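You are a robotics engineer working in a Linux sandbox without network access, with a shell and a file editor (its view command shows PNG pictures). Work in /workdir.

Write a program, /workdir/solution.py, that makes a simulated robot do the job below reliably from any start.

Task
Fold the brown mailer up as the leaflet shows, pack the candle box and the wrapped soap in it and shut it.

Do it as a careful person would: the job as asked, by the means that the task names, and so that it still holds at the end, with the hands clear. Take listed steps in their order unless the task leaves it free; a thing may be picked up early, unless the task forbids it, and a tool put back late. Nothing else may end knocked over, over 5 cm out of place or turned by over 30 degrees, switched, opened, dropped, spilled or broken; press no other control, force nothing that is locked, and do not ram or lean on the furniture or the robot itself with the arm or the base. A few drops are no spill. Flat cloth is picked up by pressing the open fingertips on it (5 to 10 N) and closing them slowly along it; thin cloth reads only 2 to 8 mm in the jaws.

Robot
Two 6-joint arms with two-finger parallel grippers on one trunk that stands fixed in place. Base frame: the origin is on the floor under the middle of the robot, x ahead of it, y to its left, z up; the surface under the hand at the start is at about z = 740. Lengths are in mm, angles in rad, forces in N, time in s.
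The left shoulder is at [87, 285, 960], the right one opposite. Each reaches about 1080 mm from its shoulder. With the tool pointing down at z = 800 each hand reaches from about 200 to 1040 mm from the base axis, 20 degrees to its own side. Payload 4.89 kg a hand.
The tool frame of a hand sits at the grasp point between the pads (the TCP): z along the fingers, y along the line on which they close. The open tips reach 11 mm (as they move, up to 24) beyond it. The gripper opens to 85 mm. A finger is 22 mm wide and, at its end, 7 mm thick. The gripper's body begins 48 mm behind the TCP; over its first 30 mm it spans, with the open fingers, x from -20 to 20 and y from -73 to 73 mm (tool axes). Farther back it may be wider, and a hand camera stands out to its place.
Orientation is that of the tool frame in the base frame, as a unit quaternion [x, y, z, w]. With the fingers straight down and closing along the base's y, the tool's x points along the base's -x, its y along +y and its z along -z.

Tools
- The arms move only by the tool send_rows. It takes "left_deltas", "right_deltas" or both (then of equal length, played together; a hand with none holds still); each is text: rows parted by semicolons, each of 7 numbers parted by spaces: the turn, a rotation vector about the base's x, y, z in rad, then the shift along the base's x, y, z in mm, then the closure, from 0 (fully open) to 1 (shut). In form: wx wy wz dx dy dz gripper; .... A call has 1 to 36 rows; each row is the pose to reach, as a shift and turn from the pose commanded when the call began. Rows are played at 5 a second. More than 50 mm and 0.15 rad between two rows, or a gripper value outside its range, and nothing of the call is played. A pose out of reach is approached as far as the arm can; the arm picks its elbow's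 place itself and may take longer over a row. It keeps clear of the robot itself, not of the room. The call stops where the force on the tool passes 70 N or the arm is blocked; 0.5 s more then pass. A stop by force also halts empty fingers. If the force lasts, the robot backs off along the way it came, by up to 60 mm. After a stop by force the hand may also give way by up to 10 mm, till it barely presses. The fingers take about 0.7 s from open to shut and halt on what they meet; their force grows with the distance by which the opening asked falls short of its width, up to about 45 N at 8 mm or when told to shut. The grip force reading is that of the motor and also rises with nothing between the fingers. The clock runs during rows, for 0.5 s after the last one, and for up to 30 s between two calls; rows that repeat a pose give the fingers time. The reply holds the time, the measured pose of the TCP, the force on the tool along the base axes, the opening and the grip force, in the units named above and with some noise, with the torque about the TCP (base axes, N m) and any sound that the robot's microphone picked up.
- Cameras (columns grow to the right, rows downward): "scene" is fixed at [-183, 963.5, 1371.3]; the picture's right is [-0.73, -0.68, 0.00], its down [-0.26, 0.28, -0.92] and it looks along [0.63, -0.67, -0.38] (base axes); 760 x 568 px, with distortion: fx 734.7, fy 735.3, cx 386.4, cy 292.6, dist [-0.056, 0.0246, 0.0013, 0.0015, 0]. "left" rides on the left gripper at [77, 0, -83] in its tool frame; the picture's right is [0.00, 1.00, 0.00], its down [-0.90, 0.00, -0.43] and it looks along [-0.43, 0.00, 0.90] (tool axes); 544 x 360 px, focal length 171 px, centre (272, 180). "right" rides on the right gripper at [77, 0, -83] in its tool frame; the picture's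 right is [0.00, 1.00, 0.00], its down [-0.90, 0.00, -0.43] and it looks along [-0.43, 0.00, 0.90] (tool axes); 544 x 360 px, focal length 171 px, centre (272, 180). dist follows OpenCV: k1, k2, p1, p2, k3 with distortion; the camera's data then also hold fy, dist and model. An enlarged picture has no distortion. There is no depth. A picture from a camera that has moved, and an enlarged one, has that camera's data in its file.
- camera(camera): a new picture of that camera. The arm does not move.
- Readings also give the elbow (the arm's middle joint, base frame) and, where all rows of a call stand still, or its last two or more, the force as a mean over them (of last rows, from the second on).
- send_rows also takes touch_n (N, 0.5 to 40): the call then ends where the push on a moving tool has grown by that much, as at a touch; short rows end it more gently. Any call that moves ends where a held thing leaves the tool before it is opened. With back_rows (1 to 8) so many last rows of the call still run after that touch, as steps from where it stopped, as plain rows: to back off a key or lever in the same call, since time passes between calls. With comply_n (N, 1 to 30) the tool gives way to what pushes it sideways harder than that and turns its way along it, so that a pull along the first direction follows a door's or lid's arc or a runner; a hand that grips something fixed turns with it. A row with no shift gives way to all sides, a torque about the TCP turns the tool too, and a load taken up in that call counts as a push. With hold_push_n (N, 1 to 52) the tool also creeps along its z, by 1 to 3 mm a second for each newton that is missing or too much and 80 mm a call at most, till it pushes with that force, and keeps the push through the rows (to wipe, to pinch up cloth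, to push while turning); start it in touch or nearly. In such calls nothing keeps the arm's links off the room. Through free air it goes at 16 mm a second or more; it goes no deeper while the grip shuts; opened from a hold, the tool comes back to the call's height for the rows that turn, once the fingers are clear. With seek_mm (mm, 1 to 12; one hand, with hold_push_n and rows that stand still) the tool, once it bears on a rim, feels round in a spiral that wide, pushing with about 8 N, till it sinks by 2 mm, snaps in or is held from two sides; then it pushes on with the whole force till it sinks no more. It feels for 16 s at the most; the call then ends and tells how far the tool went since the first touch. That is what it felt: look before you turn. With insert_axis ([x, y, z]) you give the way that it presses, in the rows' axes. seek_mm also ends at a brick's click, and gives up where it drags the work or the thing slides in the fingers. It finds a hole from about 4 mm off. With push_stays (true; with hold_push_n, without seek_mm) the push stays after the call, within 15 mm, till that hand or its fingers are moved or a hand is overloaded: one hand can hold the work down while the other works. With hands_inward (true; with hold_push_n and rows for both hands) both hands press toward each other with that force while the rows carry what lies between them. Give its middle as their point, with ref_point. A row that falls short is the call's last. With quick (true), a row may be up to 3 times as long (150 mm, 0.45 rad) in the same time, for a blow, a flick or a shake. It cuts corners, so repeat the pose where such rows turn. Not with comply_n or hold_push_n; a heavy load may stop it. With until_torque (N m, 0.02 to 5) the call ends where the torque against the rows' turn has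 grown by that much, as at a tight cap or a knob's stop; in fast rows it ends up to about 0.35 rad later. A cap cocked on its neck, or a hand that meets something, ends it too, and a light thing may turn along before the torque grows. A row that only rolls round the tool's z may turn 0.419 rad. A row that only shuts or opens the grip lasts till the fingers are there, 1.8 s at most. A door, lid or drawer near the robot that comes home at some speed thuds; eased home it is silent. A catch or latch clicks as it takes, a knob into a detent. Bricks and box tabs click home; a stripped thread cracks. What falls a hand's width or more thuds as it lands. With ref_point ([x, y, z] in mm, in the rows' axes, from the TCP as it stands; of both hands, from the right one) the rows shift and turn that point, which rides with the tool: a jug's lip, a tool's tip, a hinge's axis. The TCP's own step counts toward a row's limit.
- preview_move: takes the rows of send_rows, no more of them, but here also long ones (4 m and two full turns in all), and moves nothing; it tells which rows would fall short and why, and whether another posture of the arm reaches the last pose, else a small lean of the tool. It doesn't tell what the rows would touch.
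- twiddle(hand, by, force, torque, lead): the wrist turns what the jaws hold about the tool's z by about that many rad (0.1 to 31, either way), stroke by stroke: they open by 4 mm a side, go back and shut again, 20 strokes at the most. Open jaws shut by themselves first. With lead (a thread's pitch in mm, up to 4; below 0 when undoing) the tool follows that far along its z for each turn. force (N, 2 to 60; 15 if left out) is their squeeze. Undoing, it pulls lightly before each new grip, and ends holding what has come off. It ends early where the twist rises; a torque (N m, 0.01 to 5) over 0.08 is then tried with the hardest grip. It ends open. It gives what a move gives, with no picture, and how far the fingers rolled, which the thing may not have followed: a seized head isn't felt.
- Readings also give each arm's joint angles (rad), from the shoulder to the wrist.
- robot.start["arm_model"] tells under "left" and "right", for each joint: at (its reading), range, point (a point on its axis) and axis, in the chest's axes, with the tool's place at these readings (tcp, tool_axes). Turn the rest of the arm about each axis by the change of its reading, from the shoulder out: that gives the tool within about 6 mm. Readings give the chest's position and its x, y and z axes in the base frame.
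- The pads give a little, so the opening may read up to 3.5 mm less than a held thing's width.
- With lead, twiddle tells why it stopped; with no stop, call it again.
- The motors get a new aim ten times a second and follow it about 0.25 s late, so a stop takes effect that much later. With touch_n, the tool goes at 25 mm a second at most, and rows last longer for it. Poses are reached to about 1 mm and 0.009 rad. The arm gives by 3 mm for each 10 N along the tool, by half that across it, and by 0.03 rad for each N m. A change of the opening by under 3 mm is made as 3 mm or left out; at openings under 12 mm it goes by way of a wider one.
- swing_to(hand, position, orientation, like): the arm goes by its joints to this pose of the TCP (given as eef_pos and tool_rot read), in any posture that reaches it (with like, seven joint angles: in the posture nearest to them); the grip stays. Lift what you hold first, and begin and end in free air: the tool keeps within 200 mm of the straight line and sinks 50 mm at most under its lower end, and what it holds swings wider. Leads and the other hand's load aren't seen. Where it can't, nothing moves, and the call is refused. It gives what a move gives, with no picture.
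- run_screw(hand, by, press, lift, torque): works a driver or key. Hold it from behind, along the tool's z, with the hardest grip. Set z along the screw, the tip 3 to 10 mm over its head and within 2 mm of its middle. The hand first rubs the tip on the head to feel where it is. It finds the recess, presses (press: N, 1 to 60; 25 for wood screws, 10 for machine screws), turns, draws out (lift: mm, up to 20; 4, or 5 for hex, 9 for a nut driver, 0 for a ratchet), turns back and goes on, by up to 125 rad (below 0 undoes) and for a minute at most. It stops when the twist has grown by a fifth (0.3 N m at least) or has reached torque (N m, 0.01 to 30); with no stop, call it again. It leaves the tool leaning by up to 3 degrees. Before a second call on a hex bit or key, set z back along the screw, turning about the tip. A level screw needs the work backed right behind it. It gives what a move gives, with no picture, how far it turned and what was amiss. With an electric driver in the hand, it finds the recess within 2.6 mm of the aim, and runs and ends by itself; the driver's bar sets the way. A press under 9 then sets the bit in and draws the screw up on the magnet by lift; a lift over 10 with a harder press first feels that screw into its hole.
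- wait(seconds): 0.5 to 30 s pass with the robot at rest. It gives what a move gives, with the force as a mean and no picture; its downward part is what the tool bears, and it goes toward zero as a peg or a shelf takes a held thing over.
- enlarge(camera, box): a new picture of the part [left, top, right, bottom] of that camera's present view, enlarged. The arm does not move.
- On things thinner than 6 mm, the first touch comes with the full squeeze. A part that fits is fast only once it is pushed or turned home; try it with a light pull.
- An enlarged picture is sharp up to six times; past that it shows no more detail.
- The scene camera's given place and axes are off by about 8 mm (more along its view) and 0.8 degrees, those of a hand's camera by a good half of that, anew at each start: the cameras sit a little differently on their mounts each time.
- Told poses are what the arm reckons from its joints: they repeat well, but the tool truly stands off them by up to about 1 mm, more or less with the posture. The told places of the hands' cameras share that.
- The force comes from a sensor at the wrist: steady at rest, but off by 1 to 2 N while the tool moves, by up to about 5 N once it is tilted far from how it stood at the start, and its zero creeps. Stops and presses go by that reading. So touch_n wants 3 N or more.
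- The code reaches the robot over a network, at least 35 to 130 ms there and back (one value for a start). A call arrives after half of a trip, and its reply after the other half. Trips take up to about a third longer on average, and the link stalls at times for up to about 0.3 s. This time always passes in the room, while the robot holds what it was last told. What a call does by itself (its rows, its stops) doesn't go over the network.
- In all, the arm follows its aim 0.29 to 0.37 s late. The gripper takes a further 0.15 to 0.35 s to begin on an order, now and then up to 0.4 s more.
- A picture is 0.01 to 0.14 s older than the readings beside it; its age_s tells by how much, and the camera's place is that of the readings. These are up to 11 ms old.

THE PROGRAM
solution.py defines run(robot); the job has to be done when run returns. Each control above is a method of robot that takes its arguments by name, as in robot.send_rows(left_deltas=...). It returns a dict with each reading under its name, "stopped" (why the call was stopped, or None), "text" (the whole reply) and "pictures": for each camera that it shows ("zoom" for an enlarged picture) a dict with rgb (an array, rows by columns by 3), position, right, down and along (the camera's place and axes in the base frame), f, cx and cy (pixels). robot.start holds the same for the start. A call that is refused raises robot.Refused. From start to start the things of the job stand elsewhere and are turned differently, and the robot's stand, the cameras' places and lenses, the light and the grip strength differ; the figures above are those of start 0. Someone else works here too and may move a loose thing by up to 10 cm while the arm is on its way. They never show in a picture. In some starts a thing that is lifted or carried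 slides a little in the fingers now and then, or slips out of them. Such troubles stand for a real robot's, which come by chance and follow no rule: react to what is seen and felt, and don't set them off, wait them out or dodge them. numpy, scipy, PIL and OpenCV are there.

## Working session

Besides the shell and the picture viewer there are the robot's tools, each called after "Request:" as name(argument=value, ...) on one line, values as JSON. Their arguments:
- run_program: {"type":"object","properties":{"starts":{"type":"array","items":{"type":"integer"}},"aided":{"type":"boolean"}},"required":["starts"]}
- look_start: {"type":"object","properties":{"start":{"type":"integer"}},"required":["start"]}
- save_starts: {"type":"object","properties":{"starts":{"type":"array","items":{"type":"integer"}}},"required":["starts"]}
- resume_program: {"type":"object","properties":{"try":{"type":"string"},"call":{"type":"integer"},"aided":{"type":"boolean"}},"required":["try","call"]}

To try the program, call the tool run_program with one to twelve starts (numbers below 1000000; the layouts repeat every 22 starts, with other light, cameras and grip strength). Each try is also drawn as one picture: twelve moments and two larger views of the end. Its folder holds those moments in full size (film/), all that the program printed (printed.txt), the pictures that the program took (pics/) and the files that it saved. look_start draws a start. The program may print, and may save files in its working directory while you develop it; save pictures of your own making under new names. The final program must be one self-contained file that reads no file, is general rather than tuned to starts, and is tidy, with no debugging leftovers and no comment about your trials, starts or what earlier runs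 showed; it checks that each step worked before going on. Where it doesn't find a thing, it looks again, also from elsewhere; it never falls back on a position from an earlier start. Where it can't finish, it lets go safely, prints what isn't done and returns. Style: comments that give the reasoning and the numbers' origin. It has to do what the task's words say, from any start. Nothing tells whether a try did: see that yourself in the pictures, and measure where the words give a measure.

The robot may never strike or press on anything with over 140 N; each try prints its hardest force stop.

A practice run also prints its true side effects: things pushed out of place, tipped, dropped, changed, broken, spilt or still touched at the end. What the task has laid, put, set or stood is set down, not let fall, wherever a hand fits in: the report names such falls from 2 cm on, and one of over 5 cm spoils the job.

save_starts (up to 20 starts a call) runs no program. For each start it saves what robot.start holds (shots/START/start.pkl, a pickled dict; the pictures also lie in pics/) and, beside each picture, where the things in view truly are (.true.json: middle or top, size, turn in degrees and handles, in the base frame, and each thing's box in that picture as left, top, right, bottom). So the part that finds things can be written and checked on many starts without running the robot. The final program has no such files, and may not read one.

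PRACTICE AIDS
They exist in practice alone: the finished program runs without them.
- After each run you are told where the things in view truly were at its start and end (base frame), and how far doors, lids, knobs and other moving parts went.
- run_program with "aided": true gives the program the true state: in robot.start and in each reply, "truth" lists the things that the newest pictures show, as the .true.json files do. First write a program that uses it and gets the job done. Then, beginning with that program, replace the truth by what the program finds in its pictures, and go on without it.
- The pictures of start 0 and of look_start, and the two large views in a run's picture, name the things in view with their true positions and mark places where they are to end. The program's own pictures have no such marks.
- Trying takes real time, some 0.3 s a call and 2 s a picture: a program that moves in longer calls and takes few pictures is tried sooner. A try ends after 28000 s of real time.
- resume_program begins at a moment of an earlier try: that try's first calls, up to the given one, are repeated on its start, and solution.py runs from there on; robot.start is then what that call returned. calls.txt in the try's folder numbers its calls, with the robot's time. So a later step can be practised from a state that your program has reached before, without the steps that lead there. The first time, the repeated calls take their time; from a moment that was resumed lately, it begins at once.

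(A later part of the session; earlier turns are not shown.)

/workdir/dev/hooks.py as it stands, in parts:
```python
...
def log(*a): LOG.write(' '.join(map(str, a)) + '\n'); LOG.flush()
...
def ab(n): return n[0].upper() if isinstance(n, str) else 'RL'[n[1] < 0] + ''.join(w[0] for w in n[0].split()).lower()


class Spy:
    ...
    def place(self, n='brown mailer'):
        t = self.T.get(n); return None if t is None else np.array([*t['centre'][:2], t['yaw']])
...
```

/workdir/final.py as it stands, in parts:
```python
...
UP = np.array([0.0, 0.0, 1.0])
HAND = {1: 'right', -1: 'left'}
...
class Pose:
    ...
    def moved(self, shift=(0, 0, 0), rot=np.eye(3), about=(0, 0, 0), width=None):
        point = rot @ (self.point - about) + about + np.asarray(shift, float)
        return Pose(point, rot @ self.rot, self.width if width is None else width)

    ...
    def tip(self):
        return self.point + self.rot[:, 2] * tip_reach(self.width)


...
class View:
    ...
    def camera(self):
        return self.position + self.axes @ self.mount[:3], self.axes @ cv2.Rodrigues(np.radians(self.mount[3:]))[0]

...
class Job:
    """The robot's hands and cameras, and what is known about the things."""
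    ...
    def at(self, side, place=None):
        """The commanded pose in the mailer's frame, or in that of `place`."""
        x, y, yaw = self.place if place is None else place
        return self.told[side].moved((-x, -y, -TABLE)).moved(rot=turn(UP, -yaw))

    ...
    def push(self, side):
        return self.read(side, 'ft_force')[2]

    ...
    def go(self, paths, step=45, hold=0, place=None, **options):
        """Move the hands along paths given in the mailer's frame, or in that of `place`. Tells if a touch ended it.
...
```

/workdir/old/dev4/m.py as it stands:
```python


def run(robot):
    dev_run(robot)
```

```bash
cd /workdir && sed -n 420,880p final.py
```

```text
    def view(self, side):
        return View(self.robot.camera(camera=HAND[side])['pictures'][HAND[side]], self.mounts[side])

    def rows(self, side, path, step):
        """Poses from the commanded one through the path, at most `step` and 0.14 rad apart (0.15 is the limit)."""
        # A hand that bears no load stands where it is told, to 1 mm. If not, the record of that is out of date.
        if (np.linalg.norm(self.read(side, 'ft_force')) < 3
                and np.linalg.norm(self.measured(side).point - self.told[side].point) > 2.5):
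            self.resync(side)
        rows = [self.told[side]]
        for b in path:
            a = rows[-1]
            swing = Rotation.from_matrix(b.rot @ a.rot.T).as_rotvec()
            count = int(max(np.linalg.norm(b.point - a.point) / step, np.linalg.norm(swing) / 0.14)) + 1
            rows += [Pose(a.point + k * (b.point - a.point), cv2.Rodrigues(k * swing)[0] @ a.rot,
                          a.width + k * (b.width - a.width)) for k in np.arange(1, count + 1) / count]
        return rows[1:]

    def deltas(self, side, rows):
        a = self.told[side]
        numbers = [(*Rotation.from_matrix(b.rot @ a.rot.T).as_rotvec(), *(b.point - a.point),
                    np.clip(1 - b.width / 85, 0, 1)) for b in rows]
        return ';'.join(' '.join(f'{v:.4f}' for v in row) for row in numbers)

    def send(self, rows, options):
        """Play as many of the rows as a call takes (36), and see that nothing has been lost on the way."""
        try:
            self.reading = self.robot.send_rows(
                **{f'{HAND[side]}_deltas': self.deltas(side, own[:36]) for side, own in rows.items()}, **options)
        except self.robot.Refused as refusal:
            raise Trouble(f'the move was refused ({refusal})') from refusal
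        text, stopped = self.reading['text'], self.reading['stopped']
        self.clicked |= 'click' in text
        stop = re.search(r'(?:stopped in|as far as the arm can:) row (\d+).*', text)
        short = re.findall(r'short by ([\d.]+) mm and ([\d.]+) rad', text)
        played = min(int(stop[1]) if stop else 36, *map(len, rows.values()))
        for side, own in rows.items():
            self.told[side] = own[played - 1]
            if stopped or short or 'hold_push_n' in options:
                self.resync(side)
        if self.load and not self.holds(*self.load[:2]):
            raise Trouble(f'the {self.load[1]} has slipped out of the fingers')
        if self.pincher and not self.pinches(self.pincher):
            raise Trouble('the card has slipped out of the fingers')
        if self.holder and self.push(self.holder) < 12:
            raise Trouble('the holding hand has lost the card')
        if stop and 'as much as was asked' in stop[0]:
            return played, True
        if stop and 'held thing left' in stop[0]:
            played -= 1  # also said when a push on the card ends; a real loss has been caught above
        elif stopped:
            raise Trouble(stopped)
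        if any(float(mm) > 15 or float(rad) > 0.2 for mm, rad in short):
            raise Trouble('a pose is out of reach')
        return played, False

    def go(self, paths, step=45, hold=0, place=None, **options):
        """Move the hands along paths given in the mailer's frame, or in that of `place`. Tells if a touch ended it.

        `step` is the way for each row of 0.2 s, and `hold` the number of rows for which the last pose is repeated.
        """
        x, y, yaw = self.place if place is None else place
        paths = {side: [pose.moved((x, y, TABLE), turn(UP, yaw)) for pose in path + path[-1:] * hold]
                 for side, path in paths.items()}
        if self.holder in paths:
            self.holder = None
        if any(pose.width for pose in paths.get(self.pincher, ())):
            self.pincher = None
        while any(paths.values()):
            rows = {side: self.rows(side, path, step) for side, path in paths.items()}
            count = max(map(len, rows.values()))
            rows = {side: own + own[-1:] * (count - len(own)) for side, own in rows.items()}
            played, touched = self.send(rows, options)
            if touched:
                return True
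            paths = {side: own[played:] for side, own in rows.items()}
        return False


# ---- Looking ---------------------------------------------------------------------------------------------------------

def standby(side):
    """Beside the mailer and above its reach, with the camera looking across it at a slant."""
    return tips_at([side * 290, -30, 210], aim(side, 15, 0, -90), 85)


def overviews(job):
    """Pairs of pictures of the whole table, from ever other places."""
    for x, y in ((680, 190), (740, 340), (600, 260)):
        job.go({s: [tips_at([s * y, 0, 290], aim(s, 10, 90, -90), 85)] for s in HAND}, hold=1, place=(x, 0, -90))
        job.views = [job.view(side) for side in HAND]
        yield job.views


def seek_good(job, name):
    for views in overviews(job):
        place = find_good(views, name)
        if place is not None:
            return place
    raise Trouble(f'the {name} is not to be seen')


def seek_mailer(job):
    for views in overviews(job):
        place, angles = find_mailer(views, job.angles, (750, 0, 0), (300, 400, 175), (20, 20, 10))  # all within reach
        if seen_well(views, place, angles):
            return place
    raise Trouble('the mailer is not to be seen')


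def survey(job):
    job.place = seek_mailer(job)
    job.edge = find_edge(job.views)
    for name in GOODS:
        place = find_good(job.views, name)
        job.goods[name] = seek_good(job, name) if place is None else place


def calibrate(job):
    """Find how the cameras sit on the hands, with the flat blank as the target.

    The mounts are off by about 5 mm and 0.5 degrees, and the folds need 2 mm. Views with the wrists turned far
    apart tell the mounts' errors from that of the blank's place.
    """
    views = []
    for point, tilt in (((190, 60, 230), (8, 180, 20)), ((150, -90, 250), (20, 0, -150)),
                        ((290, -30, 210), (15, 0, -90))):
        job.go({s: [tips_at(np.multiply(point, (s, 1, 1)), aim(s, *tilt), 85)] for s in HAND}, hold=1)
        views += [job.view(side) for side in HAND]

    def misfit(x):
        job.mounts[1][:], job.mounts[-1][:] = x[3:9], x[9:]  # the views share these arrays
        return misfits(views, 'card', mailer_solids({}), x[:3])

    x = refine(misfit, [*job.place, *np.zeros(12)], np.array([30, 30, 15] + [5, 5, 5, 0.5, 0.5, 0.5] * 2))
    job.mounts[1][:], job.mounts[-1][:] = x[3:9], x[9:]
    job.place, job.edge = x[:3], find_edge(views[-2:])


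def look(job, expected):
    """Find the mailer anew and measure the creases that were just worked, which should be at the expected angles."""
    before = {**dict.fromkeys(expected, 0), **job.angles}
    job.angles = {**before, **expected}
    if 'lid' in before:  # once it is up, any touch may have bent it
        expected = {'lid': before['lid'], **expected}
    for _ in range(2):
        job.go({side: [standby(side)] for side in HAND}, hold=1, place=(*job.place[:2], -90))
        job.views = views = [job.view(side) for side in HAND]
        # A fit that begins with the wrong shape can stay wrong, so one begins from the shape before the step.
        taken, unchanged = (measure_creases(views, angles, expected, job.place) for angles in (job.angles, before))
        fit = unchanged if cost(views, *unchanged) < 0.7 * cost(views, *taken) else taken
        if seen_well(views, *fit):
            job.place, job.angles = fit
            return
        job.place = seek_mailer(job)
    raise Trouble('the mailer does not look as it should')


# ---- Holding the card ------------------------------------------------------------------------------------------------

def press_pose(side, x, y, width, lean=5, toward=-90, camera=-90):
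    """Fingertips with their lowest edge on the flat card."""
    pose = tips_at([side * x, y, 3], aim(side, lean, toward, camera), width)
    return pose.moved(UP * 11 * abs(pose.rot[2, 0]))


def bear_down(job, side, pose):
    """Press until the hand moves again. A fresh crease takes 0.3 N m, 5 N at a wall's top; 32 N outweigh that."""
    job.go({side: [pose]}, hold=9, hold_push_n=32, push_stays=True, insert_axis=[0, 0, -1])
    if job.push(side) < 20 or abs(job.height(side) - pose.tip()[2]) > 8:
        raise Trouble('the holding hand has missed the card')
    job.holder = side


def hold_down(job, side, pose):
    job.go({side: [pose.moved(UP * 90), pose.moved(UP * 12), pose.moved(UP * 3)]})
    bear_down(job, side, pose)


def let_up(job, side, height=100):
    """The first 20 only unload the arm, which gives by 4 for each 10 N."""
    job.go({side: [job.at(side).moved(UP * 20)]}, step=8)
    job.go({side: [job.at(side).moved(UP * height)]})


def hold_rim(job, side):
    """Hold the finished tray by both fingertips on top of a side wall, which spans x = 101.5 to 110.

    The fingers stay outside x = 101, where the lid's wing passes. The lean keeps the hand's body clear of the lid,
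    and is well short of the 29 degrees at which the pads slide on card.
    """
    pose = tips_at([side * 111.5, -18, 65], aim(side, 17, 0, 0), 60)
    job.go({side: [pose.backed(70), pose.backed(5)]})
    bear_down(job, side, pose)


def leave_rim(job, side):
    job.go({side: [job.at(side).moved(UP * 20)]}, step=8)
    job.go({side: [job.at(side).backed(70)]})


def check_pinch(job, side):
    if not job.pinches(side):
        raise Trouble('the fingers have missed the card')
    job.pincher = side


def grip_front(job, side):
    """Pinch the front wall from above, beside its thumb notch, and set it upright. It may lean out by 25 degrees."""
    def pose(y, width):
        return tips_at([side * 45, y, 38], aim(side, 25, 0, 0), width)

    job.go({side: [pose(-66, 60).backed(100), pose(-66, 60)]})
    job.go({side: [pose(-62, 0)]}, hold=5)
    check_pinch(job, side)
    job.go({side: [pose(-61.5, 0).moved(-2 * UP)]}, hold=1)  # 2 down keep the base on the table


def let_go(job, side):
    pose = job.at(side)
    job.go({side: [pose.moved(width=40)]}, hold=3)
    job.go({side: [pose.backed(90, 40)]})


def drag(job, side, place):
    """Draw the mailer to a place by its front wall."""
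    job.go({side: [standby(side)]})  # if it stands askew, this brings the hand round in front of the lid
    grip_front(job, side)
    grip = job.at(side)
    job.place = place
    job.go({side: [grip]}, step=15, hold=1)
    let_go(job, side)
    look(job, {})


def centre(job):
    """Keep the mailer between the arms: well on the table, but no farther out than they reach over it."""
    wanted = np.array([min(job.edge + 170, 680), 0, -90])
    if np.linalg.norm(job.place[:2] - wanted[:2]) > 25 or abs(wrapped(job.place[2] - wanted[2])) > 8:
        drag(job, -1, wanted)


# ---- Handling the goods ----------------------------------------------------------------------------------------------

# Height of the underside, and y, of each good in the mailer. Side by side they would leave no room for the fingers,
# so the soap goes on the candle box: 42 high under a lid at 62. The offsets keep the hand clear of the open lid.
STACK = {'candle box': (3, -4), 'soap': (21, -6)}


def grasp_frame(place):
    """The hand for a good, and the good's place with that of its two yaws which keeps the wrist mid-range."""
    side = 1 if place[1] < 0 else -1
    easy = -90 - side * 45
    return side, np.array([place[0], place[1], easy + wrapped(place[2] - easy, 180)])


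def grasp(name, side, place, width):
    """Pose across a good's width, in its frame, with the fingertips 11 below its top and 3 or more over the table.

    Near the end of its reach the wrist leans toward the shoulder, which gains 4.5 a degree. It leans mainly along
    the good, since that keeps the pads flat on it.
    """
    home = turn(UP, -place[2])[:2, :2] @ (shoulder(side) - place[:2])
    way = unit(home) * [16, 1]
    lean = way * max(np.linalg.norm(home) - 905, 0) / 4.5 / (way @ unit(home))
    lean = np.clip(lean, (-28, -9), (28, 9))
    rot = cv2.Rodrigues(np.radians([-lean[1], lean[0], 0]))[0] @ aim(side, 0, 0, 0)
    return tips_at([0, 0, max(GOODS[name][2] - 11, 3 + abs(rot[2, :2]) @ [11, 47])], rot, width)


def outline_in_mailer(job, name):
    corners = placed(cuboid(*GOODS[name]), job.goods[name])
    return ((corners - [*job.place[:2], 0]) @ turn(UP, job.place[2]))[:, :2]


def lies_inside(job, name):
    """Within the walls, with 7 to spare for the error of seeing."""
    return (abs(outline_in_mailer(job, name)) < (108, 68)).all()


def make_room(job, name):
    """Draw the tray away from a good that lies too near it for the open hand."""
    x, y = outline_in_mailer(job, name).mean(axis=0)
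    if abs(x) < 230 and abs(y) < 200:
        side = -1 if x > 0 else 1
        shift = turn(UP, job.place[2]) @ [side * min(260 - abs(x), 140), 0, 0]
        drag(job, side, job.place + [*shift[:2], 0])


def take(job, name):
    """Grip a good across its width; returns the hand and the grip in the good's frame.

    The good may have been moved, so the hand looks again from just above it, each time from another point, and
    feels its way down.
    """
    for shift in (0, -25, 20, 0):
        if ('outer', -1) in job.angles:  # the tray is finished
            make_room(job, name)
        side, place = grasp_frame(job.goods[name])
        job.go({side: [grasp(name, side, place, 85).moved((shift, shift, 120))]}, hold=1, place=place)
        seen = find_good([job.view(side)], name)
        job.goods[name] = seek_good(job, name) if seen is None else seen
        if seen is None or np.linalg.norm(seen[:2] - place[:2]) > 30:
            continue
        job.goods[name] = place = np.array([*seen[:2], place[2] + wrapped(seen[2] - place[2], 180)])
        grip = grasp(name, side, place, GOODS[name][1] - 2)  # squeezes with about 17 N, gently enough for a carton
        wide = grasp(name, side, place, 80)
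        job.go({side: [wide.moved(UP * 22)]}, step=30, place=place)
        if not job.go({side: [wide]}, step=5, place=place, touch_n=5):
            job.go({side: [grasp(name, side, place, grip.width + 6)] * 3 + [grip]}, hold=4, place=place)
            if job.holds(side, name):
                job.load = side, name, grip
                return side, grip
        job.go({side: [wide.moved(UP * 10)]}, hold=3, place=place)
    raise Trouble(f'no grip on the {name}')


def set_down(job, side, grip, place):
    """Lower a good until it touches, and open just far enough to leave it."""
    job.load = None
    job.go({side: [grip]}, step=4, hold=1, place=place, touch_n=4)
    pose = job.at(side, place).moved(width=grip.width + 8)
    job.go({side: [pose]}, hold=3, place=place)
    job.go({side: [pose.moved(UP * 100)]}, step=15, place=place)


def move_good(job, name, target):
    side, grip = take(job, name)
    place = np.array([*target, job.goods[name][2]])
    job.go({side: [grip.moved(UP * 25)]}, step=10, place=job.goods[name])
    job.go({side: [grip.moved(UP * 25), grip.moved(UP * 10)]}, step=25, place=place)
    set_down(job, side, grip, place)
    job.goods[name] = place


def pack(job, name):
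    """Lay a good in the mailer and see that it is there. It is carried low, and lifted only to pass the 66 rim."""
    floor, y = STACK[name]
    centre(job)
    side = 1
    if not lies_inside(job, name):
        side, grip = take(job, name)
        job.go({side: [grip.moved(UP * 40)]}, step=15, place=job.goods[name])
        way = ((270, 40), (200, 80), (0, 80), (0, floor + 15))
        job.go({side: [grip.moved((side * x, y, z)) for x, z in way]}, step=20)
        set_down(job, side, grip.moved((0, y, floor + 3)), job.place)
    above = tips_at([0, -10, 130], aim(side, 0, 0, 0), 55)
    job.go({side: [above]}, hold=1)
    seen = find_good([job.view(side)], name, floor)
    job.go({side: [above.moved((side * 190, -10, 20))]})
    job.goods[name] = seek_good(job, name) if seen is None else seen
    if not lies_inside(job, name):
        raise Trouble(f'the {name} does not lie in the mailer')


# ---- Sliding the blank to the table's edge ---------------------------------------------------------------------------

# Points on the outer panels. A press there grips the card at that point alone, so that two of them can turn it.
PRESS_SPOTS = np.array([(x, y, 0) for x, y in mirrored(
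    [(60, -100), (135, -88), (140, 0), (208, 0), (135, 88), (120, 185), (50, 268)])])


def slides(place, edge):
    """Places through which the blank is slid, with at most 60 degrees of turn for each touch-down.

    At the last one the base lies on the table and most of the front wall overhangs, so a finger can get under it.
    """
    twist = wrapped(-90 - place[2])
    count = int(abs(twist) / 60) + 1
    return [np.array([edge + (72 if k == count else 120), 0, place[2] + twist * k / count])
            for k in range(1, count + 1)]


def aligned(job):
    return abs(job.place[0] - job.edge - 74) < 11 and abs(job.place[1]) < 30 and abs(wrapped(job.place[2] + 90)) < 4


def clear_the_way(job):
    """Move a good aside if the blank would sweep it or it lies where the hands will work."""
    cell = 5
    cells = np.stack(np.meshgrid(np.arange(0, 1200, cell), np.arange(-800, 800, cell), TABLE), axis=-1)[:, :, 0]

    def covered(solids, places):
        image = np.zeros(cells.shape[:2], np.uint8)
        for place in places:
            for solid in solids:
                corners = np.rint((placed(solid, place) - cells[0, 0])[:, :2] / cell).astype(np.int32)
                cv2.fillConvexPoly(image, cv2.convexHull(corners), 1)
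        return image > 0

    stops = [job.place] + slides(job.place, job.edge)
    needed = covered(mailer_solids({}), [p for a, b in zip(stops, stops[1:]) for p in np.linspace(a, b, 15)])
    needed |= abs(cells[..., 1]) < 330  # half the blank's width and a hand
    bare = np.any([view.shows(view.masks['table'], cells) for view in job.views], axis=0)
    for name, (length, width, height) in GOODS.items():
        side, place = grasp_frame(job.goods[name])
        if not (covered([cuboid(length + 30, width + 30, height)], [place]) & needed).any():
            continue
        # The nearest bare place with 30 to spare all round, on the hand's own side and easily reached.
        room = cv2.distanceTransform((bare & ~needed).astype(np.uint8), cv2.DIST_L2, 5) * cell
        reach = np.linalg.norm(cells[..., :2] - shoulder(side), axis=-1)
        merit = np.minimum(room, length / 2 + 30) - 0.03 * np.linalg.norm(cells[..., :2] - place[:2], axis=-1)
        merit[(reach > 850) | (side * cells[..., 1] > 0)] = -np.inf
        move_good(job, name, cells[np.unravel_index(merit.argmax(), merit.shape)][:2])


def slide_blank(job):
    """Press on the two spots that stay farthest apart, on the table and within reach, and slide to the next stop."""
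    start, end = job.place, slides(job.place, job.edge)[0]
    way = np.linspace(start, end, 12)
    tracks = np.array([placed(PRESS_SPOTS, place)[:, :2] for place in way])
    fit = {s: ((tracks[..., 0] > job.edge + 20) & (np.linalg.norm(tracks - shoulder(s), axis=-1) < 970)).all(axis=0)
           for s in HAND}
    apart = (tracks[:, :, None, 1] - tracks[:, None, :, 1]).min(axis=0) * np.outer(fit[-1], fit[1])
    if apart.max() < 130:  # a hand's width
        raise Trouble('the hands cannot both get on the blank')
    spots = dict(zip((-1, 1), PRESS_SPOTS[list(np.unravel_index(apart.argmax(), apart.shape))]))
    across = turn(UP, -90 - (start[2] + end[2]) / 2)
    tips = {s: press_pose(s, 0, 0, 0, 18, -50).moved(spots[s], across) for s in HAND}
    job.go({s: [tips[s].moved(UP * 110)] for s in HAND})
    job.go({s: [tips[s].moved(UP * 30)] for s in HAND}, step=30)
    job.go({s: [tips[s].moved(UP * -5)] for s in HAND}, step=6, hold=2)  # 5 too deep make about 12 N
    job.go({s: [tips[s].moved((x, y, -5), turn(UP, yaw)) for x, y, yaw in way] for s in HAND},
           step=15, hold=1, place=(0, 0, 0))
    job.place = end
    job.go({s: [tips[s].moved(UP * 15), tips[s].moved(UP * 60)] for s in HAND}, step=10)


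def align(job):
    for _ in range(6):
        clear_the_way(job)
        if aligned(job):
            return
        slide_blank(job)
        look(job, {})
    raise Trouble('the blank does not come to the edge')


# ---- Front and back wall (leaflet, picture 2) ------------------------------------------------------------------------

def pinch_front(angle, width, radius=36, off=0):
    """Left fingers astride the front wall's free edge; the wrist is turned out by 18 degrees for reach."""
    rot, _ = folded('front', {'front': angle})
    point = spot('front', {'front': angle}, -45, -61.5 - radius, 1.5 + off)
    return tips_at(point, axes(rot[:, 1] + [0.32, 0, 0], [-1, 0, 0]), width)


def fold_front(job):
    """Lift the overhanging wall on the lower finger, pinch it and bend it over; it springs back to about 76."""
    align(job)
    hold_down(job, 1, press_pose(1, 62, 15, 50, 30, 0, 0))
    rot = aim(-1, 35, -90, 0)
    under = [tips_at([-45, y, z], rot, 85, -UP) for y, z in ((-150, 60), (-145, 0), (-130, -12), (-118, -11))]
    job.go({-1: under})
    job.go({-1: [tips_at(spot('front', {'front': a}, -45, -124, 0) + 12 * rot[:, 2], rot, 85, -UP)
                 for a in (5, 10, 20, 30, 40, 50)]}, step=8)
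    # The lower pad stays on the card while the fingers shut.
    job.go({-1: [pinch_front(55, w, 36 + w * 11 / 85, w / 2 - 1.5) for w in (85, 70, 55, 40, 25, 12)]
            + [pinch_front(55, 0)]}, step=8, hold=4)
    check_pinch(job, -1)
    let_up(job, 1)  # the pinch holds the blank now, and the wall needs the room
```

```bash
cd /workdir && sed -n 880,1318p final.py
```

```text
    let_up(job, 1)  # the pinch holds the blank now, and the wall needs the room
    job.go({1: [standby(1)]})
    # Any farther, and the wall's ears would be bent back on the side strips.
    job.go({-1: [pinch_front(a, 0) for a in np.linspace(55, 146, 12)]}, step=8, hold=2)
    job.go({-1: [pinch_front(a, 0) for a in np.linspace(146, 80, 8)]}, step=8)
    let_go(job, -1)


def under_tuck(angle, width=85):
    """The right hand's lower finger under the tuck flap's corner, with the back wall at this angle.

    `off` allows for the finger's slant and for the lid's sag under the load.
    """
    x = np.interp(angle, (7, 40), (68, 58))
    off = np.interp(angle, (7, 40, 60, 90, 112), (18, 26, 21, 11, 12))
    return tips_at(spot('lid', {'back': angle}, x, 267, -off), aim(1, 52, 0, -90), width, -UP)


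def on_back(angle, y=112):
    """Shut right fingers on the outside of the lid (y = 267) or, lower down, of the back wall (y = 112)."""
    rot = aim(1, np.interp(y, (112, 267), (40, 50)), np.interp(y, (112, 190, 267), (25, 25, 5)), 180)
    point = spot('lid', {'back': angle}, np.interp(y, (112, 267), (30, 60)), y, 0)
    return rod_at(point, outward('back', {'back': angle}), rot)


def raise_lid(job):
    """Get a finger under the lid's end and break the back wall's crease with that long lever; it rests near 41."""
    grip_front(job, -1)
    grip = job.at(-1)
    start = under_tuck(6.8)
    # Tipped by 10 degrees about its left end, the blank lifts the tuck flap's right corner by 55.
    job.go({-1: [grip.moved(rot=turn((0, -1, 0), 10), about=(-241, 0, 0))],
            1: [start.moved((70, 15, 100)), start.moved((55, 15, 0))]}, step=30)
    job.go({1: [start.moved((25, 0, 0)), start]}, step=15)
    job.go({-1: [grip]}, step=8)
    let_go(job, -1)
    hold_down(job, -1, press_pose(-1, 50, -18, 70, 0))
    job.go({1: [under_tuck(a) for a in np.linspace(8, 98, 12)]}, step=20, hold=1)
    job.go({1: [under_tuck(a) for a in np.linspace(98, 42, 6)] + [under_tuck(42).moved((80, 0, 0))]}, step=20)
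    let_up(job, -1)


def fold_back(job):
    """Bend the back wall over the base, held by the left strip's end where the lid passes clear of the hand."""
    angle = job.angles['back']
    job.go({1: [under_tuck(angle).moved((80, 0, 0)), under_tuck(angle)]}, step=30)
    hold_down(job, -1, press_pose(-1, 205, 0, 85, 25, 0, 0))
    job.go({1: [under_tuck(a) for a in np.linspace(angle, 105, 8)] + [under_tuck(108, 0)]}, step=20, hold=1)
    job.go({1: [on_back(112, 267)]}, step=20)
    # From here on the lid's own crease would give first, so the fingers slide down onto the wall. It lags them by
    # about 13 degrees and so ends where the front wall did.
    job.go({1: [on_back(a, y) for a, y in np.linspace((112, 267), (122, 112), 4)]}, step=12, hold=1)
    job.go({1: [on_back(a) for a in np.linspace(122, 158, 7)]}, step=5, hold=3)
    job.go({1: [on_back(a) for a in np.linspace(158, 115, 5)]
            + [on_back(115).moved((40, 70, 10)), on_back(115).moved((190, 70, 100))]}, step=20)
    let_up(job, -1)
    # These creases are no longer quite flat: from now on they are fitted too.
    job.angles.update({'lid': 0, **{('back ear', s): -6 for s in HAND}, **{('front ear', s): -4 for s in HAND}})


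# ---- Ears (picture 3) ------------------------------------------------------------------------------------------------

# Angle of an ear, and the lean and azimuth at which the hand stays behind it and clear of the walls and the lid.
EAR_AIMS = {'back': ((0, 45, 25), (45, 45, 0), (90, 40, -20), (130, 30, -45), (165, 22, -70)),
            'front': ((0, 40, -30), (45, 40, -20), (90, 40, 0), (130, 30, 20), (165, 20, 50))}


def on_ear(side, wall, angle, gap=0):
    """Shut fingers on an ear's outside, low and near its end. The push swings the ear's wall along a little."""
    panel, way = (wall + ' ear', side), 1 if wall == 'back' else -1
    angles = {wall: np.interp(angle, (-30, 0, 90, 150), (80, 88, 86, 70)), panel: angle}
    keys = np.array(EAR_AIMS[wall])
    lean, toward = (np.interp(angle, keys[:, 0], keys[:, k]) for k in (1, 2))
    point = spot(panel, angles, side * 147, way * 82, -gap)
    return rod_at(point, outward(panel, angles), aim(side, lean, toward, -90))


def fold_ears(job, side):
    """Push both ears of a side round until they nearly lie on their walls; they spring back to about square."""
    centre(job)
    hold_down(job, -side, press_pose(-side, 45, -8, 60, 0))
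    for wall in ('back', 'front'):
        start, end = on_ear(side, wall, -25, 10), on_ear(side, wall, 65).backed(110)
        job.go({side: [start.backed(30).moved(UP * 80), start.backed(30), start]})
        job.go({side: [on_ear(side, wall, a) for a in np.linspace(-25, 165, 16)]}, step=10, hold=1)
        job.go({side: [on_ear(side, wall, a) for a in np.linspace(165, 65, 7)] + [end]}, step=20)
    let_up(job, -side)


# ---- Double side walls (pictures 4 and 5) ----------------------------------------------------------------------------

# Stations for on_side. CREASE stands the outer wall up against the ears, then pushes close above its top, so that
# the lower of the two creases there takes first. ROLL takes the inner wall over the ears and down inside them.
CREASE = ((55, 0, 0, 46, 35), (70, 0, 0, 35, 35), (88, 0, 0, 16, 33), (90, 20, 4, 16, 28), (90, 45, 6, 16, 18),
          (90, 66, 8, 16, 10))
ROLL = ((48, 35, 0, 42, 40), (62, 55, 0, 42, 38), (75, 65, 0, 42, 35), (85, 78, 4, 40, 30), (86, 88, 10, 38, 20),
        (87, 90, 24, 37, 10), (88, 90, 40, 38, 3), (89, 90, 55, 42, 0), (90, 90, 70, 49, 0))


def on_side(side, outer, top, inner, radius, lean, finger, gap=0):
    """The outer (+1) or inner (-1) finger on a strip with these three angles, `radius` from its last crease.

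    While the inner finger rolls the strip, the other keeps 7 outside the outer wall: there it stops the wall from
    swinging back, and does not rub on it.
    """
    angles = {('outer', side): outer, ('top', side): top, ('inner', side): inner}
    point = spot(('inner', side), angles, side * (178 + radius), -8, -gap)
    width = 75 if finger > 0 else 65 if outer < 80 else (117 - side * point[0]) / np.cos(np.radians(lean))
    return finger_at(point, outward(('inner', side), angles), aim(side, lean, 0, -90), width, [finger * side, 0, 0])


def push_ears_in(job, side):
    """An ear that stands splayed out would lie under the rising outer wall and block it."""
    def pose(x, z):
        return tips_at([side * x, 0, z], aim(side, 12, -65, 0), 26)

    job.go({side: [pose(165, 110), pose(165, 30)]})
    job.go({side: [pose(110, 30), pose(110, 30), pose(130, 30), pose(150, 110)]}, step=15)


def crease_side(job, side):
    """The other hand tips the mailer until the strip's end is 34 up; a finger goes under it and breaks its creases."""
    grip = job.at(-side)
    rot = aim(side, 35, 0, -90)
    lifted = [tips_at(spot(('inner', side), {('outer', side): a}, side * 238.5, -8, 0) + 12 * rot[:, 2], rot, 85, -UP)
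              for a in np.linspace(7, 50, 7)]
    pivot = 241 if side == 1 else 110  # the far end: a strip that is still flat, or the finished wall
    tilt = np.degrees(34 / (238 + pivot))
    job.go({-side: [grip.moved(rot=turn((0, -side, 0), tilt), about=(-side * pivot, 0, 0))],
            side: [lifted[0].moved((side * 30, 0, 100)), lifted[0].moved((side * 30, 0, 0))]}, step=30)
    job.go({side: lifted[:1]}, step=10)
    job.go({-side: [grip]}, step=6)
    job.go({side: lifted}, step=12)
    job.go({side: [on_side(side, *k, 1) for k in CREASE]}, step=5, hold=2)
    job.go({side: [on_side(side, *k, 1) for k in ((90, 35, 0, 16, 20), (70, 35, 0, 25, 30), (45, 35, 0, 35, 35))]
            + [on_side(side, 45, 35, 0, 35, 35, 1, 30)]}, step=10)


def on_ears(side, angle, gap=0):
    """One fingertip on the upper edge of each ear of a side, with their walls at this angle."""
    x, y, z = spot(('back ear', side), {'back': angle, ('back ear', side): 82}, side * 152, 111)
    return tips_at([x, 0, z + gap], aim(side, 0, 0, 0), 2 * y - 7)


def press_ears(job, side):
    """Leave the front wall and press both ears down, which draws the front and the back wall upright."""
    job.go({side: [job.at(side).moved(width=40)]}, hold=3)
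    job.go({side: [job.at(side).backed(70), on_ears(side, 62, 40), on_ears(side, 62, 6)]})
    job.go({side: [on_ears(side, a, -1) for a in np.linspace(62, 91, 24)] + [on_ears(side, 91, -3)]}, step=3, hold=2)
    if job.push(side) < 3:
        raise Trouble('the fingers have missed the ears')


def raise_side(job, side):
    if job.angles.get(('inner', side), 0) < 35:
        start = on_side(side, *ROLL[0], -1, 20)
        job.go({side: [start.moved((0, 0, 30)), start] + [on_side(side, *k, -1) for k in ROLL[:4]]}, step=8)
    else:  # a strip that is curled already is stood up by its outer wall
        job.go({side: [tips_at([side * x, -8, z], aim(side, 35, 0, -90), 55, -UP)
                       for x, z in ((175, 100), (175, 45), (115, 45))]}, step=8)


def astride_wall(side, width):
    return tips_at([side * 104.9, -8, 20], aim(side, 0, 0, -90), width)


def squeeze(job, side, pose):
    """Press the double wall flat, which brings its tabs over their slots. Three layers of card read 9 to 10."""
    job.go({side: [pose(13), pose(0)]}, step=1.5, hold=4)
    if not 6 < job.read(side, 'grip_width') < 16:
        raise Trouble('the double wall is not between the fingers')


def roll_side(job, side):
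    """Roll the strip over the ears and squeeze it.

    Until the first side (the right) is shut, the long walls lean out and lift their ears into the strip's way, so
    the other hand holds them upright. It eases off as the strip comes down, which would jam on walls that lean in.
    """
    if side == 1:
        press_ears(job, -side)
    raise_side(job, side)
    if side == 1:
        job.go({-side: [on_ears(-side, 91, 3)]}, hold=1)
    job.go({side: [on_side(side, *k, -1) for k in ROLL[4:]]}, step=5, hold=1)
    job.go({side: [astride_wall(side, 30).moved((-side * 8, 0, 0))]}, step=3)
    squeeze(job, side, partial(astride_wall, side))
    if side == 1:
        let_up(job, -side, 40)
        grip_front(job, -side)


def palm_on(side, x, height, width):
    """Fingers astride the wall and leaning along it, with the palm's edge, 50 behind the TCP, at this height."""
    rot = aim(side, 38, -90, -90)
    return Pose([side * x, -17, height] - rot @ [11, 0, -50], rot, width)


def latch(job, side):
    """Push the tabs home with the palm on the wall's top: the pads alone would slide before the tabs give.

    The hand swings out by 12 degrees so that its inner finger keeps the tabs over their slots. The push rises in
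    stages, by the arm's give of 0.42 for each N, and stays under the 70 N at which the arm stops itself.
    """
    def swung(height, angle):
        return palm_on(side, 105, height, 24).moved(rot=turn((0, -side, 0), angle), about=(side * 105, -17, height))

    job.go({side: [astride_wall(side, 24)]}, hold=3)
    job.go({side: [swung(71, 0)]}, step=6)
    squeeze(job, side, partial(palm_on, side, 104.9, 71))
    job.go({side: [swung(71, 0)]}, hold=3)
    job.go({side: [swung(64, 0)] + [swung(64, a) for a in np.linspace(2, 12, 6)]}, step=2, hold=1)
    for force in (35, 48, 56, 62, 64, 64):
        with suppress(Trouble):  # the jolt of the tabs snapping in may stop the arm; the click tells
            job.go({side: [job.at(side).moved(-UP * 0.42 * (force - job.push(side)))]}, step=2, hold=8)
        if job.clicked and force > 35:  # the tabs click part way in, and 48 N seat them
            break
    job.go({side: [swung(72, 0)]}, step=6)
    job.go({side: [palm_on(side, 105, 72, 40).backed(80)]})
    if not job.clicked:
        raise Trouble('the tabs have not clicked home')


def fold_side(job, side):
    """Make one double wall, going on from the state in which the strip was last seen."""
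    centre(job)
    grip_front(job, -side)
    job.clicked = False
    outer = job.angles.get(('outer', side), 0)
    if outer < 25:
        push_ears_in(job, side)
        crease_side(job, side)
    if outer < 80:
        roll_side(job, side)
    else:
        job.go({side: [astride_wall(side, 50).moved(UP * 90), astride_wall(side, 50)]}, step=15)
        squeeze(job, side, partial(astride_wall, side))
    latch(job, side)
    let_go(job, -side)
    # The wall now holds its ears, and with them the long walls, square.
    job.angles.update({'front': 89.5, 'back': 89.5, ('front ear', side): 89.5, ('back ear', side): 89.5})


# ---- Wings, tuck flap and lid (pictures 6 and 7) ---------------------------------------------------------------------

WING_AIMS = ((0, 40, 40), (45, 45, 20), (90, 48, -10), (130, 42, -45), (165, 32, -75))  # as EAR_AIMS


def on_wing(side, angle, gap=0):
    """Shut fingers on a wing's outside, near its end. The push rocks the lid forward, then back."""
    panel = ('wing', side)
    angles = {'back': 90, 'lid': np.interp(angle, (0, 20, 90, 165), (0, 8, 0, -9)), panel: angle}
    keys = np.array(WING_AIMS)
    lean, toward = (np.interp(angle, keys[:, 0], keys[:, k]) for k in (1, 2))
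    return rod_at(spot(panel, angles, side * 137, 180, -gap), outward(panel, angles), aim(side, lean, toward, -90))


def fold_wing(job, side):
    """Lay the wing right onto the lid, so that it springs back no farther than square and passes inside the wall."""
    centre(job)
    hold_rim(job, -side)
    start, end = on_wing(side, -5, 12), on_wing(side, 65).backed(80)
    job.go({side: [start.moved((side * 70, 20, 70)), start.moved((side * 10, 15, 10)), start]})
    job.go({side: [on_wing(side, a) for a in np.linspace(-5, 168, 15)]}, step=10, hold=2)
    job.go({side: [on_wing(side, a) for a in np.linspace(165, 65, 7)] + [end]}, step=20)
    leave_rim(job, -side)


def pinch_tuck(lid, tuck, width=0):
    """Right fingers over the tuck flap's end, with their tips 17 from its crease."""
    angles = {'back': 90, 'lid': lid, 'tuck': tuck}
    rot, _ = folded('tuck', angles)
    return tips_at(spot('tuck', angles, 20, 244.1 + 17), axes(-rot[:, 1], [1, 0, 0]), width)


def crease_tuck(job):
    """Break the flap's crease, then the lid's, so that both are soft when the lid is shut.

    The keys are (lid, flap). The lid leans back while the flap is bent, which gives the wrist room; the last key is
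    where both come to rest.
    """
    hold_rim(job, -1)
    keys = ((job.angles['lid'], job.angles.get('tuck', 0)), (-14, 30), (-14, 94), (56, 10), (28, 40))
    start, end = pinch_tuck(*keys[0], 50), pinch_tuck(*keys[-1], 40)
    job.go({1: [start.backed(55).moved((120, -20, 0)), start.backed(55), start]})
    job.go({1: [pinch_tuck(*keys[0])]}, hold=5)
    check_pinch(job, 1)
    for a, b in zip(keys, keys[1:]):
        job.go({1: [pinch_tuck(*k) for k in np.linspace(a, b, 9)]}, hold=1)
    job.go({1: [end]}, hold=3)
    job.go({1: [end.backed(60), end.backed(60).moved((150, 0, 0))]})
    leave_rim(job, -1)


def astride_flap(lid, tuck, radius, width, past):
    """One fingertip on the lid; the other pad on the flap, `radius` from its crease and `past` behind the tip."""
    angles = {'back': 90, 'lid': lid, 'tuck': tuck}
    rot, shift = folded('lid', angles)
    point = spot('tuck', angles, 15, 244.1 + radius, 0)
    slope = np.arcsin((point - shift) @ rot[:, 2] / np.hypot(width, past)) + np.arctan(past / width)
    chord = np.cos(slope) * rot[:, 1] + np.sin(slope) * rot[:, 2]
    along = np.cross([1, 0, 0], chord)
    return tips_at(point + past * along, axes(along, [1, 0, 0]), width, chord)


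def on_lid(angle, radius):
    """The right hand's far finger on the lid; the near one hangs in front of the mailer."""
    angles = {'back': 90, 'lid': angle}
    return finger_at(spot('lid', angles, 15, 124.3 + radius, 0), outward('lid', angles), aim(1, 0, 0, 0), 54, [0, 1, 0])


def guide_lid(job, path, step):
    """The creased lid and flap take 8 N at most; about twice that means that they have caught on something."""
    job.go({1: path}, step=step, hold=1)
    if np.linalg.norm(job.read(1, 'ft_force')) > 15:
        raise Trouble('the lid has jammed')


def shut(job):
    """Curl the flap under the lid, steer it in behind the front wall and press the lid home.

    The front pad hooks the flap's end (54 from its crease), since a push on its face would only swing the lid back.
    A hook 10 deep slides off onto the face once the flap is past square; from 19 on it would stick. At 122 degrees
    the end passes inside the front wall, which it reaches with the lid at 64.
    """
    hold_rim(job, -1)
    lid, tuck = job.angles['lid'], job.angles['tuck']
    if lid < 64:
        low = min(lid + 10, 55)
        curl = ((lid, tuck, 62, 85, 10), (lid, tuck, 54, 85, 10), (low, 100, 54, 85, 7),
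                (low, 112, 46, 70, 0), (low, 122, 33, 54, 0))
        enter = ((62, 122, 32, 54, 0), (67, 117, 31, 54, 0), (72, 111, 27, 54, 0), (76, 106, 22, 54, 0))
        start = astride_flap(*curl[0])
        job.go({1: [start.moved((120, -30, 70)), start.moved((0, -10, 50)), start.backed(15)]})
        guide_lid(job, [astride_flap(*k) for a, b in zip(curl, curl[1:]) for k in np.linspace(a, b, 4, False)]
                  + [astride_flap(*curl[-1])], 6)
        guide_lid(job, [astride_flap(*k) for k in np.linspace(curl[-1], enter[0], 4)], 6)
        guide_lid(job, [astride_flap(*k) for k in enter[1:]], 5)
    else:
        job.go({1: [on_lid(lid, 85).moved(UP * 80)]})
    guide_lid(job, [on_lid(77, 85), on_lid(84, 103)], 5)
    # By position, since nothing under the lid stops it when it is level. It ends 2 degrees behind the finger.
    job.go({1: [on_lid(92, 103)]}, step=2, hold=3)
    job.go({1: [on_lid(92, 103).moved(UP * 70)]}, step=10)
    leave_rim(job, -1)


# ---- The whole job ---------------------------------------------------------------------------------------------------

class Step(NamedTuple):
    words: str
    action: Callable
    creases: dict = {}  # angles at which the creases that it works should come to rest
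    least: dict = {}  # angles that the pictures must show for the next step to work
    by_feel: bool = True  # whether the pictures alone are no proof, so that the action's own checks must pass too


def ears_step(side):
    ears = [('back ear', side), ('front ear', side)]
    return Step(f'fold the {HAND[side]} ears', partial(fold_ears, side=side),
                dict.fromkeys(ears, 85), dict.fromkeys(ears, 65))


def side_step(side):
    return Step(f'roll and latch the {HAND[side]} wall', partial(fold_side, side=side),
                {('outer', side): 89.6, ('top', side): 93.7, ('inner', side): 85.7}, {('outer', side): 80})


def wing_step(side):
    return Step(f'fold the {HAND[side]} wing', partial(fold_wing, side=side),
                {('wing', side): 90}, {('wing', side): 75}, False)


STEPS = [
    Step('slide the blank to the edge', align),
    Step('calibrate the cameras', calibrate),
    Step('fold the front wall', fold_front, {'front': 76}, {'front': 60}, False),
    Step('raise the lid', raise_lid, {'back': 41}, {'back': 25}, False),
    Step('fold the back wall', fold_back, {'back': 74}, {'back': 58}, False),
    ears_step(1), ears_step(-1),
    side_step(1), side_step(-1),
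    *(Step(f'pack the {name}', partial(pack, name=name)) for name in GOODS),
    wing_step(-1), wing_step(1),
    Step('crease the tuck flap', crease_tuck, {'lid': 27, 'tuck': 40}, {'tuck': 22}, False),
    Step('shut the lid', shut, {'lid': 90, 'tuck': 90}, {'lid': 82}, False),
]


def retreat(job):
    """Let go safely: a good that is still held goes back where it lay, then each low hand opens and draws out."""
    load = job.load
    job.load = job.holder = job.pincher = None
    if load and job.holds(*load[:2]):
        side, name, grip = load
        with suppress(Trouble):
            job.go({side: [job.at(side).moved(UP * max(0, 100 - job.height(side)))]}, step=20)
            job.go({side: [grip.moved(UP * 90), grip.moved(UP * 10)]}, step=20, place=job.goods[name])
            set_down(job, side, grip, job.goods[name])
    for side in HAND:
        if job.height(side) < 205:  # below standby
            for back, up in ((0, 0), (70, 0), (0, 60)):
                with suppress(Trouble):
                    pose = job.at(side).backed(back, max(job.told[side].width, 40))
                    job.go({side: [pose.moved(UP * up)]}, step=15, hold=2)
    if load:
        job.goods[load[1]] = seek_good(job, load[1])


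def carry_out(job, step):
    """Do a step, look at what came of it, and try again from the state that is seen until it is right."""
    for _ in range(TRIES):
        smooth = True
        try:
            step.action(job)
        except Trouble as trouble:
            print(f'Trying to {step.words}: {trouble}.')
            smooth = False
            retreat(job)
        look(job, step.creases)
        if not all(job.angles[hinge] > angle for hinge, angle in step.least.items()):
            print(f'Trying to {step.words}: the fold has not taken.')
        elif smooth or not step.by_feel:
            return
    raise Trouble(f'{TRIES} tries to {step.words} have failed')


def run(robot):
    job, to_do = Job(robot), list(STEPS)
    try:
        survey(job)
        while to_do:
            carry_out(job, to_do[0])
            to_do.pop(0)
    except Trouble as trouble:
        with suppress(Trouble):
            retreat(job)
        print(f'Stopped, since {trouble}. Not done: {", ".join(step.words for step in to_do)}.')
    else:
        print('The mailer is folded, packed and shut.')
```

```bash
cd /workdir && ls runs | tail -20; cat runs/076_start2218/printed.txt; sed -n 170,245p runs/076_start2218/calls.txt | cut -c1-220
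```

```text
070_start2206
071_start2206
072_start2206
073_start2206
074_start2210
075_start2202
076_start2211
076_start2212
076_start2213
076_start2214
076_start2215
076_start2216
076_start2217
076_start2218
076_start2219
076_start2220
076_start2221
077_start2213
078_start2220
079_start2218
Trying to roll and latch the right wall: the tabs have not clicked home.
Trying to roll and latch the right wall: the tabs have not clicked home.
The mailer is folded, packed and shut.
170 455.1 s send_rows
171 456.3 s send_rows
172 457.2 s send_rows
173 459.2 s send_rows
174 461.1 s send_rows
175 462.1 s send_rows
176 464.0 s send_rows
177 465.8 s send_rows
178 468.2 s send_rows
179 470.1 s send_rows
180 473.0 s send_rows
181 476.4 s send_rows
182 479.5 s send_rows
183 482.3 s send_rows
184 485.0 s send_rows
185 487.4 s send_rows
186 489.9 s send_rows
187 491.7 s send_rows
188 492.7 s send_rows
189 494.0 s send_rows
190 496.0 s send_rows
191 498.1 s send_rows
192 500.3 s send_rows
193 502.4 s send_rows
194 504.4 s send_rows
195 507.6 s send_rows
196 507.7 s camera
197 507.8 s camera
198 519.1 s send_rows
199 521.0 s send_rows
200 522.0 s send_rows
201 526.8 s send_rows
202 529.3 s send_rows
203 531.1 s send_rows
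204 533.0 s send_rows
205 535.4 s send_rows
206 537.2 s send_rows
207 540.1 s send_rows
208 543.5 s send_rows
209 546.8 s send_rows
210 549.6 s send_rows
211 552.2 s send_rows
212 554.7 s send_rows
213 557.1 s send_rows
214 559.0 s send_rows
215 560.0 s send_rows
216 561.3 s send_rows
217 563.3 s send_rows
218 565.4 s send_rows
219 567.6 s send_rows
220 569.7 s send_rows
221 571.7 s send_rows
222 575.0 s send_rows
223 575.0 s camera
224 575.1 s camera
225 581.2 s send_rows
226 583.1 s send_rows
227 584.2 s send_rows
228 589.3 s send_rows
229 591.8 s send_rows
230 593.7 s send_rows
231 595.5 s send_rows
232 598.0 s send_rows
233 600.0 s send_rows
234 602.9 s send_rows
235 606.3 s send_rows
236 609.5 s send_rows
237 611.2 s send_rows
238 612.8 s send_rows
239 615.1 s send_rows
240 617.0 s send_rows
241 620.2 s send_rows
242 620.2 s camera
243 620.3 s camera
244 627.1 s send_rows
245 628.9 s send_rows
```

```bash
cd /workdir && cat dev/hooks.py; cat dev/m.py; cat mk.sh; ls runs/076_start2218 runs/076_start2218/pics | head -80
```

```text
import sys, os, pickle, json, time
np.set_printoptions(precision=0, suppress=True, linewidth=220)
LOG = open('log.txt', 'w')
def log(*a): LOG.write(' '.join(map(str, a)) + '\n'); LOG.flush()
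NAMES = {'front wall': 'front', 'back wall': 'back', 'lid': 'lid', 'tuck flap': 'tuck'}
for _s, _h in HAND.items():
    for _a, _b in (('front ear',) * 2, ('back ear',) * 2, ('outer wall', 'outer'), ('wall top', 'top'), ('inner wall', 'inner'), ('lid wing', 'wing')): NAMES[f'{_h} {_a}'] = (_b, _s)
def ab(n): return n[0].upper() if isinstance(n, str) else 'RL'[n[1] < 0] + ''.join(w[0] for w in n[0].split()).lower()


class Spy:
    Refused = property(lambda self: self.r.Refused)
    def __init__(self, robot):
        self.r, self.start, self.n, self.T, self.A, self.fresh, self.pics = robot, robot.start, 0, {}, {}, {}, []
        self.note(robot.start)
    def note(self, o):
        self.fresh = {}
        for t in o.get('truth') or []:
            n = t['name'].replace('brown mailer ', '').replace('wrapped ', '')
            if n in NAMES: self.A[NAMES[n]] = self.fresh[NAMES[n]] = t['now']
            elif 'centre' in t:
                if n in self.T and np.linalg.norm(np.subtract(t['centre'], self.T[n]['centre'])) > 12 and n != 'brown mailer': log('      *', n, self.T[n]['centre'], '->', t['centre'], t['yaw'], 'tilt', t['tilt'])
                self.T[n] = t
    def place(self, n='brown mailer'):
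        t = self.T.get(n); return None if t is None else np.array([*t['centre'][:2], t['yaw']])
    def __getattr__(self, k):
        def call(**kw):
            self.n += 1; o = getattr(self.r, k)(**kw); self.note(o)
            if k == 'camera': self.pics.append(o['pictures'][kw['camera']])
            if k == 'send_rows':
                for l in o['text'].split('\n'):
                    if not l.startswith(('time', 'left_', 'right_', 'chest', 'stops so far', 'left joints', 'right joints')): log('      >>', l[:170])
            return o
        return call


_go, _view = Job.go, Job.view
def go(self, paths, *a, **k):
    f = sys._getframe(1); r = self.robot
    try: return _go(self, paths, *a, **k)
    finally:
        pl = self.place if k.get('place') is None or not np.any(k['place']) else k['place']; R = turn(UP, -pl[2])
        st = ' | '.join('%s%s F%s w%.0f g%.0f' % (HAND[s][0], R @ (self.measured(s).tip() - [pl[0], pl[1], TABLE]), R @ self.read(s, 'ft_force'), self.read(s, 'grip_width'), self.read(s, 'gripper_force')) for s in paths)
        d = '' if r.place() is None or self.place is None else 'd%s' % np.r_[(turn(UP, -self.place[2]) @ np.r_[(r.place() - self.place)[:2], 0])[:2], wrapped(r.place()[2] - self.place[2])]
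        log('  %s:%d #%d' % (f.f_code.co_name[:11], f.f_lineno - f.f_code.co_firstlineno, r.n), re.sub(r'\[ +', '[', re.sub(r'\.(?=[ \]])', '', re.sub(' +', ' ', ' '.join([st, *['(%.0f)' % self.push(s) for s in HAND if s not in paths], d])))), ' '.join('%s=%.0f' % (ab(n), v) for n, v in r.fresh.items() if abs(v) > 1.5 and abs(v - r.shown.get(n, 0)) > 1.5))
        r.shown.update({n: v for n, v in r.fresh.items() if abs(v - r.shown.get(n, 0)) > 1.5})
Job.go = go
RECORD = []
def spied(fn):
    @__import__("functools").wraps(fn)
    def call(job, *a, **k):
        r = job.robot; n = len(r.pics); before = (None if job.place is None else np.array(job.place), dict(job.angles))
        try: return fn(job, *a, **k)
        finally:
            RECORD.append(dict(fn=fn.__name__, args=a, before=before, pics=r.pics[n:], mounts={s: m.copy() for s, m in job.mounts.items()}, true=r.place(), A=dict(r.A), T=dict(r.T), n=r.n))
            pickle.dump(RECORD, open('looks.pkl', 'wb'))
            e = '' if r.place() is None else 'err %.1f %.1f %.1f' % (*(job.place - r.place())[:2], wrapped(job.place[2] - r.place()[2]))
            log('  LOOK', fn.__name__, '%.1f %.1f %.1f' % tuple(job.place), e, ' '.join('%s=%.0f' % (ab(h), v) + ('/%.0f' % r.A[h] if h in r.A else '') for h, v in job.angles.items()), *(['edge', job.edge, *(' '.join('%.1f' % v for v in m) + ';' for m in job.mounts.values())] if fn.__name__ != 'look' else []))
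    return call
look, survey, calibrate = map(spied, (look, survey, calibrate))
STEPS[1] = STEPS[1]._replace(action=calibrate)
_print = print
def print(*a, **k):
    _print(*a, **k)
    if not k: log('TROUBLE', *a)


def dev_run(robot, resume=None, last=99, first=None, patch=None):
    spy = Spy(robot); spy.shown = {}; job = Job(spy); states = {}
    if resume:
        if '*' in resume[0]:
            import glob
            def far(d):
                try: st = pickle.load(open(d + '/states.pkl', 'rb'))[resume[1]][1]
                except Exception: return 1e9
                t = float(re.search(r'STEP %d .* t=(\d+)' % resume[1], open(d + '/log.txt').read())[1])
                return np.linalg.norm(standby(1).moved((*st['place'][:2], TABLE), turn(UP, -90)).point - robot.start['right_eef_pos']) + abs(t - robot.start['time']) / 5
            resume = (os.path.basename(min(glob.glob('/workdir/runs/' + resume[0]), key=far)), resume[1]); log('RESUME', resume)
        states = pickle.load(open('/workdir/runs/%s/states.pkl' % resume[0], 'rb')); first = resume[1] if first is None else first
        spy.n, state = states[resume[1]]; job.__dict__.update(state)
        if patch: patch(job)
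    else: survey(job)
    for k in range(first or 0, min(last + 1, len(STEPS))):
        step = STEPS[k]
        states[k] = (spy.n, pickle.loads(pickle.dumps({n: v for n, v in job.__dict__.items() if n in ('mounts', 'place', 'angles', 'goods', 'edge', 'seen')}))); pickle.dump(states, open('states.pkl', 'wb'))
        log('STEP', k, step.words, 'from call', spy.n, 't=%.0f' % job.reading['time'] if 'time' in job.reading else '')
        try: carry_out(job, step)
        except Trouble as t:
            print('GIVE UP', step.words, t); return


def run(robot):
    dev_run(robot, last=8)
cd /workdir; cat final.py dev/hooks.py dev/m.py > solution.py; python3 -c "import solution" && rm -f log.txt
runs/076_start2218:
calls.txt
film
film.png
pics
printed.txt
solution.py

runs/076_start2218/pics:
000_left.json
000_left.png
000_right.json
000_right.png
000_scene.json
000_scene.png
002_right.json
002_right.png
003_left.json
003_left.png
006_left.json
006_left.png
019_right.json
019_right.png
038_right.json
038_right.png
039_left.json
039_left.png
049_right.json
049_right.png
050_left.json
050_left.png
059_right.json
059_right.png
060_left.json
060_left.png
069_right.json
069_right.png
070_left.json
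070_left.png
073_right.json
073_right.png
074_left.json
074_left.png
076_right.json
076_right.png
077_left.json
077_left.png
080_right.json
080_right.png
081_left.json
081_left.png
083_right.json
083_right.png
084_left.json
084_left.png
086_right.json
086_right.png
087_left.json
087_left.png
107_right.json
107_right.png
108_left.json
108_left.png
139_right.json
139_right.png
140_left.json
140_left.png
151_right.json
151_right.png
152_left.json
152_left.png
167_right.json
167_right.png
168_left.json
168_left.png
183_right.json
183_right.png
184_left.json
184_left.png
234_right.json
```

```bash
cd /workdir && cat > dev/m.py <<'EOF'


def run(robot):
    spy = Spy(robot); spy.shown = {}; job = Job(spy)
    log(robot.start['text'])
    o = spy.camera(camera='scene'); 
    log({ab(k): round(v, 1) for k, v in spy.A.items()}, spy.place())
    job.place = spy.place(); side = 1
    job.told[1] = job.told[1].moved(width=24)
    for s in HAND:
        log(s, job.at(s).tip(), job.at(s).rot.round(2).tolist())
    log('palm', job.at(1).point + job.at(1).rot @ [11, 0, -50])
    spy.camera(camera='right'); spy.camera(camera='left')
    for force in (35, 48, 56, 62, 64, 64):
        with suppress(Trouble):
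            job.go({side: [job.at(side).moved(-UP * 0.42 * (force - job.push(side)))]}, step=2, hold=8)
        o = spy.camera(camera='right')
        log({ab(k): round(v, 1) for k, v in spy.A.items()}, spy.place(), 'palm', job.at(1).point + job.at(1).rot @ [11, 0, -50])
        if job.clicked and force > 35:
            break
EOF
sh mk.sh
```

```text
(no output)
```

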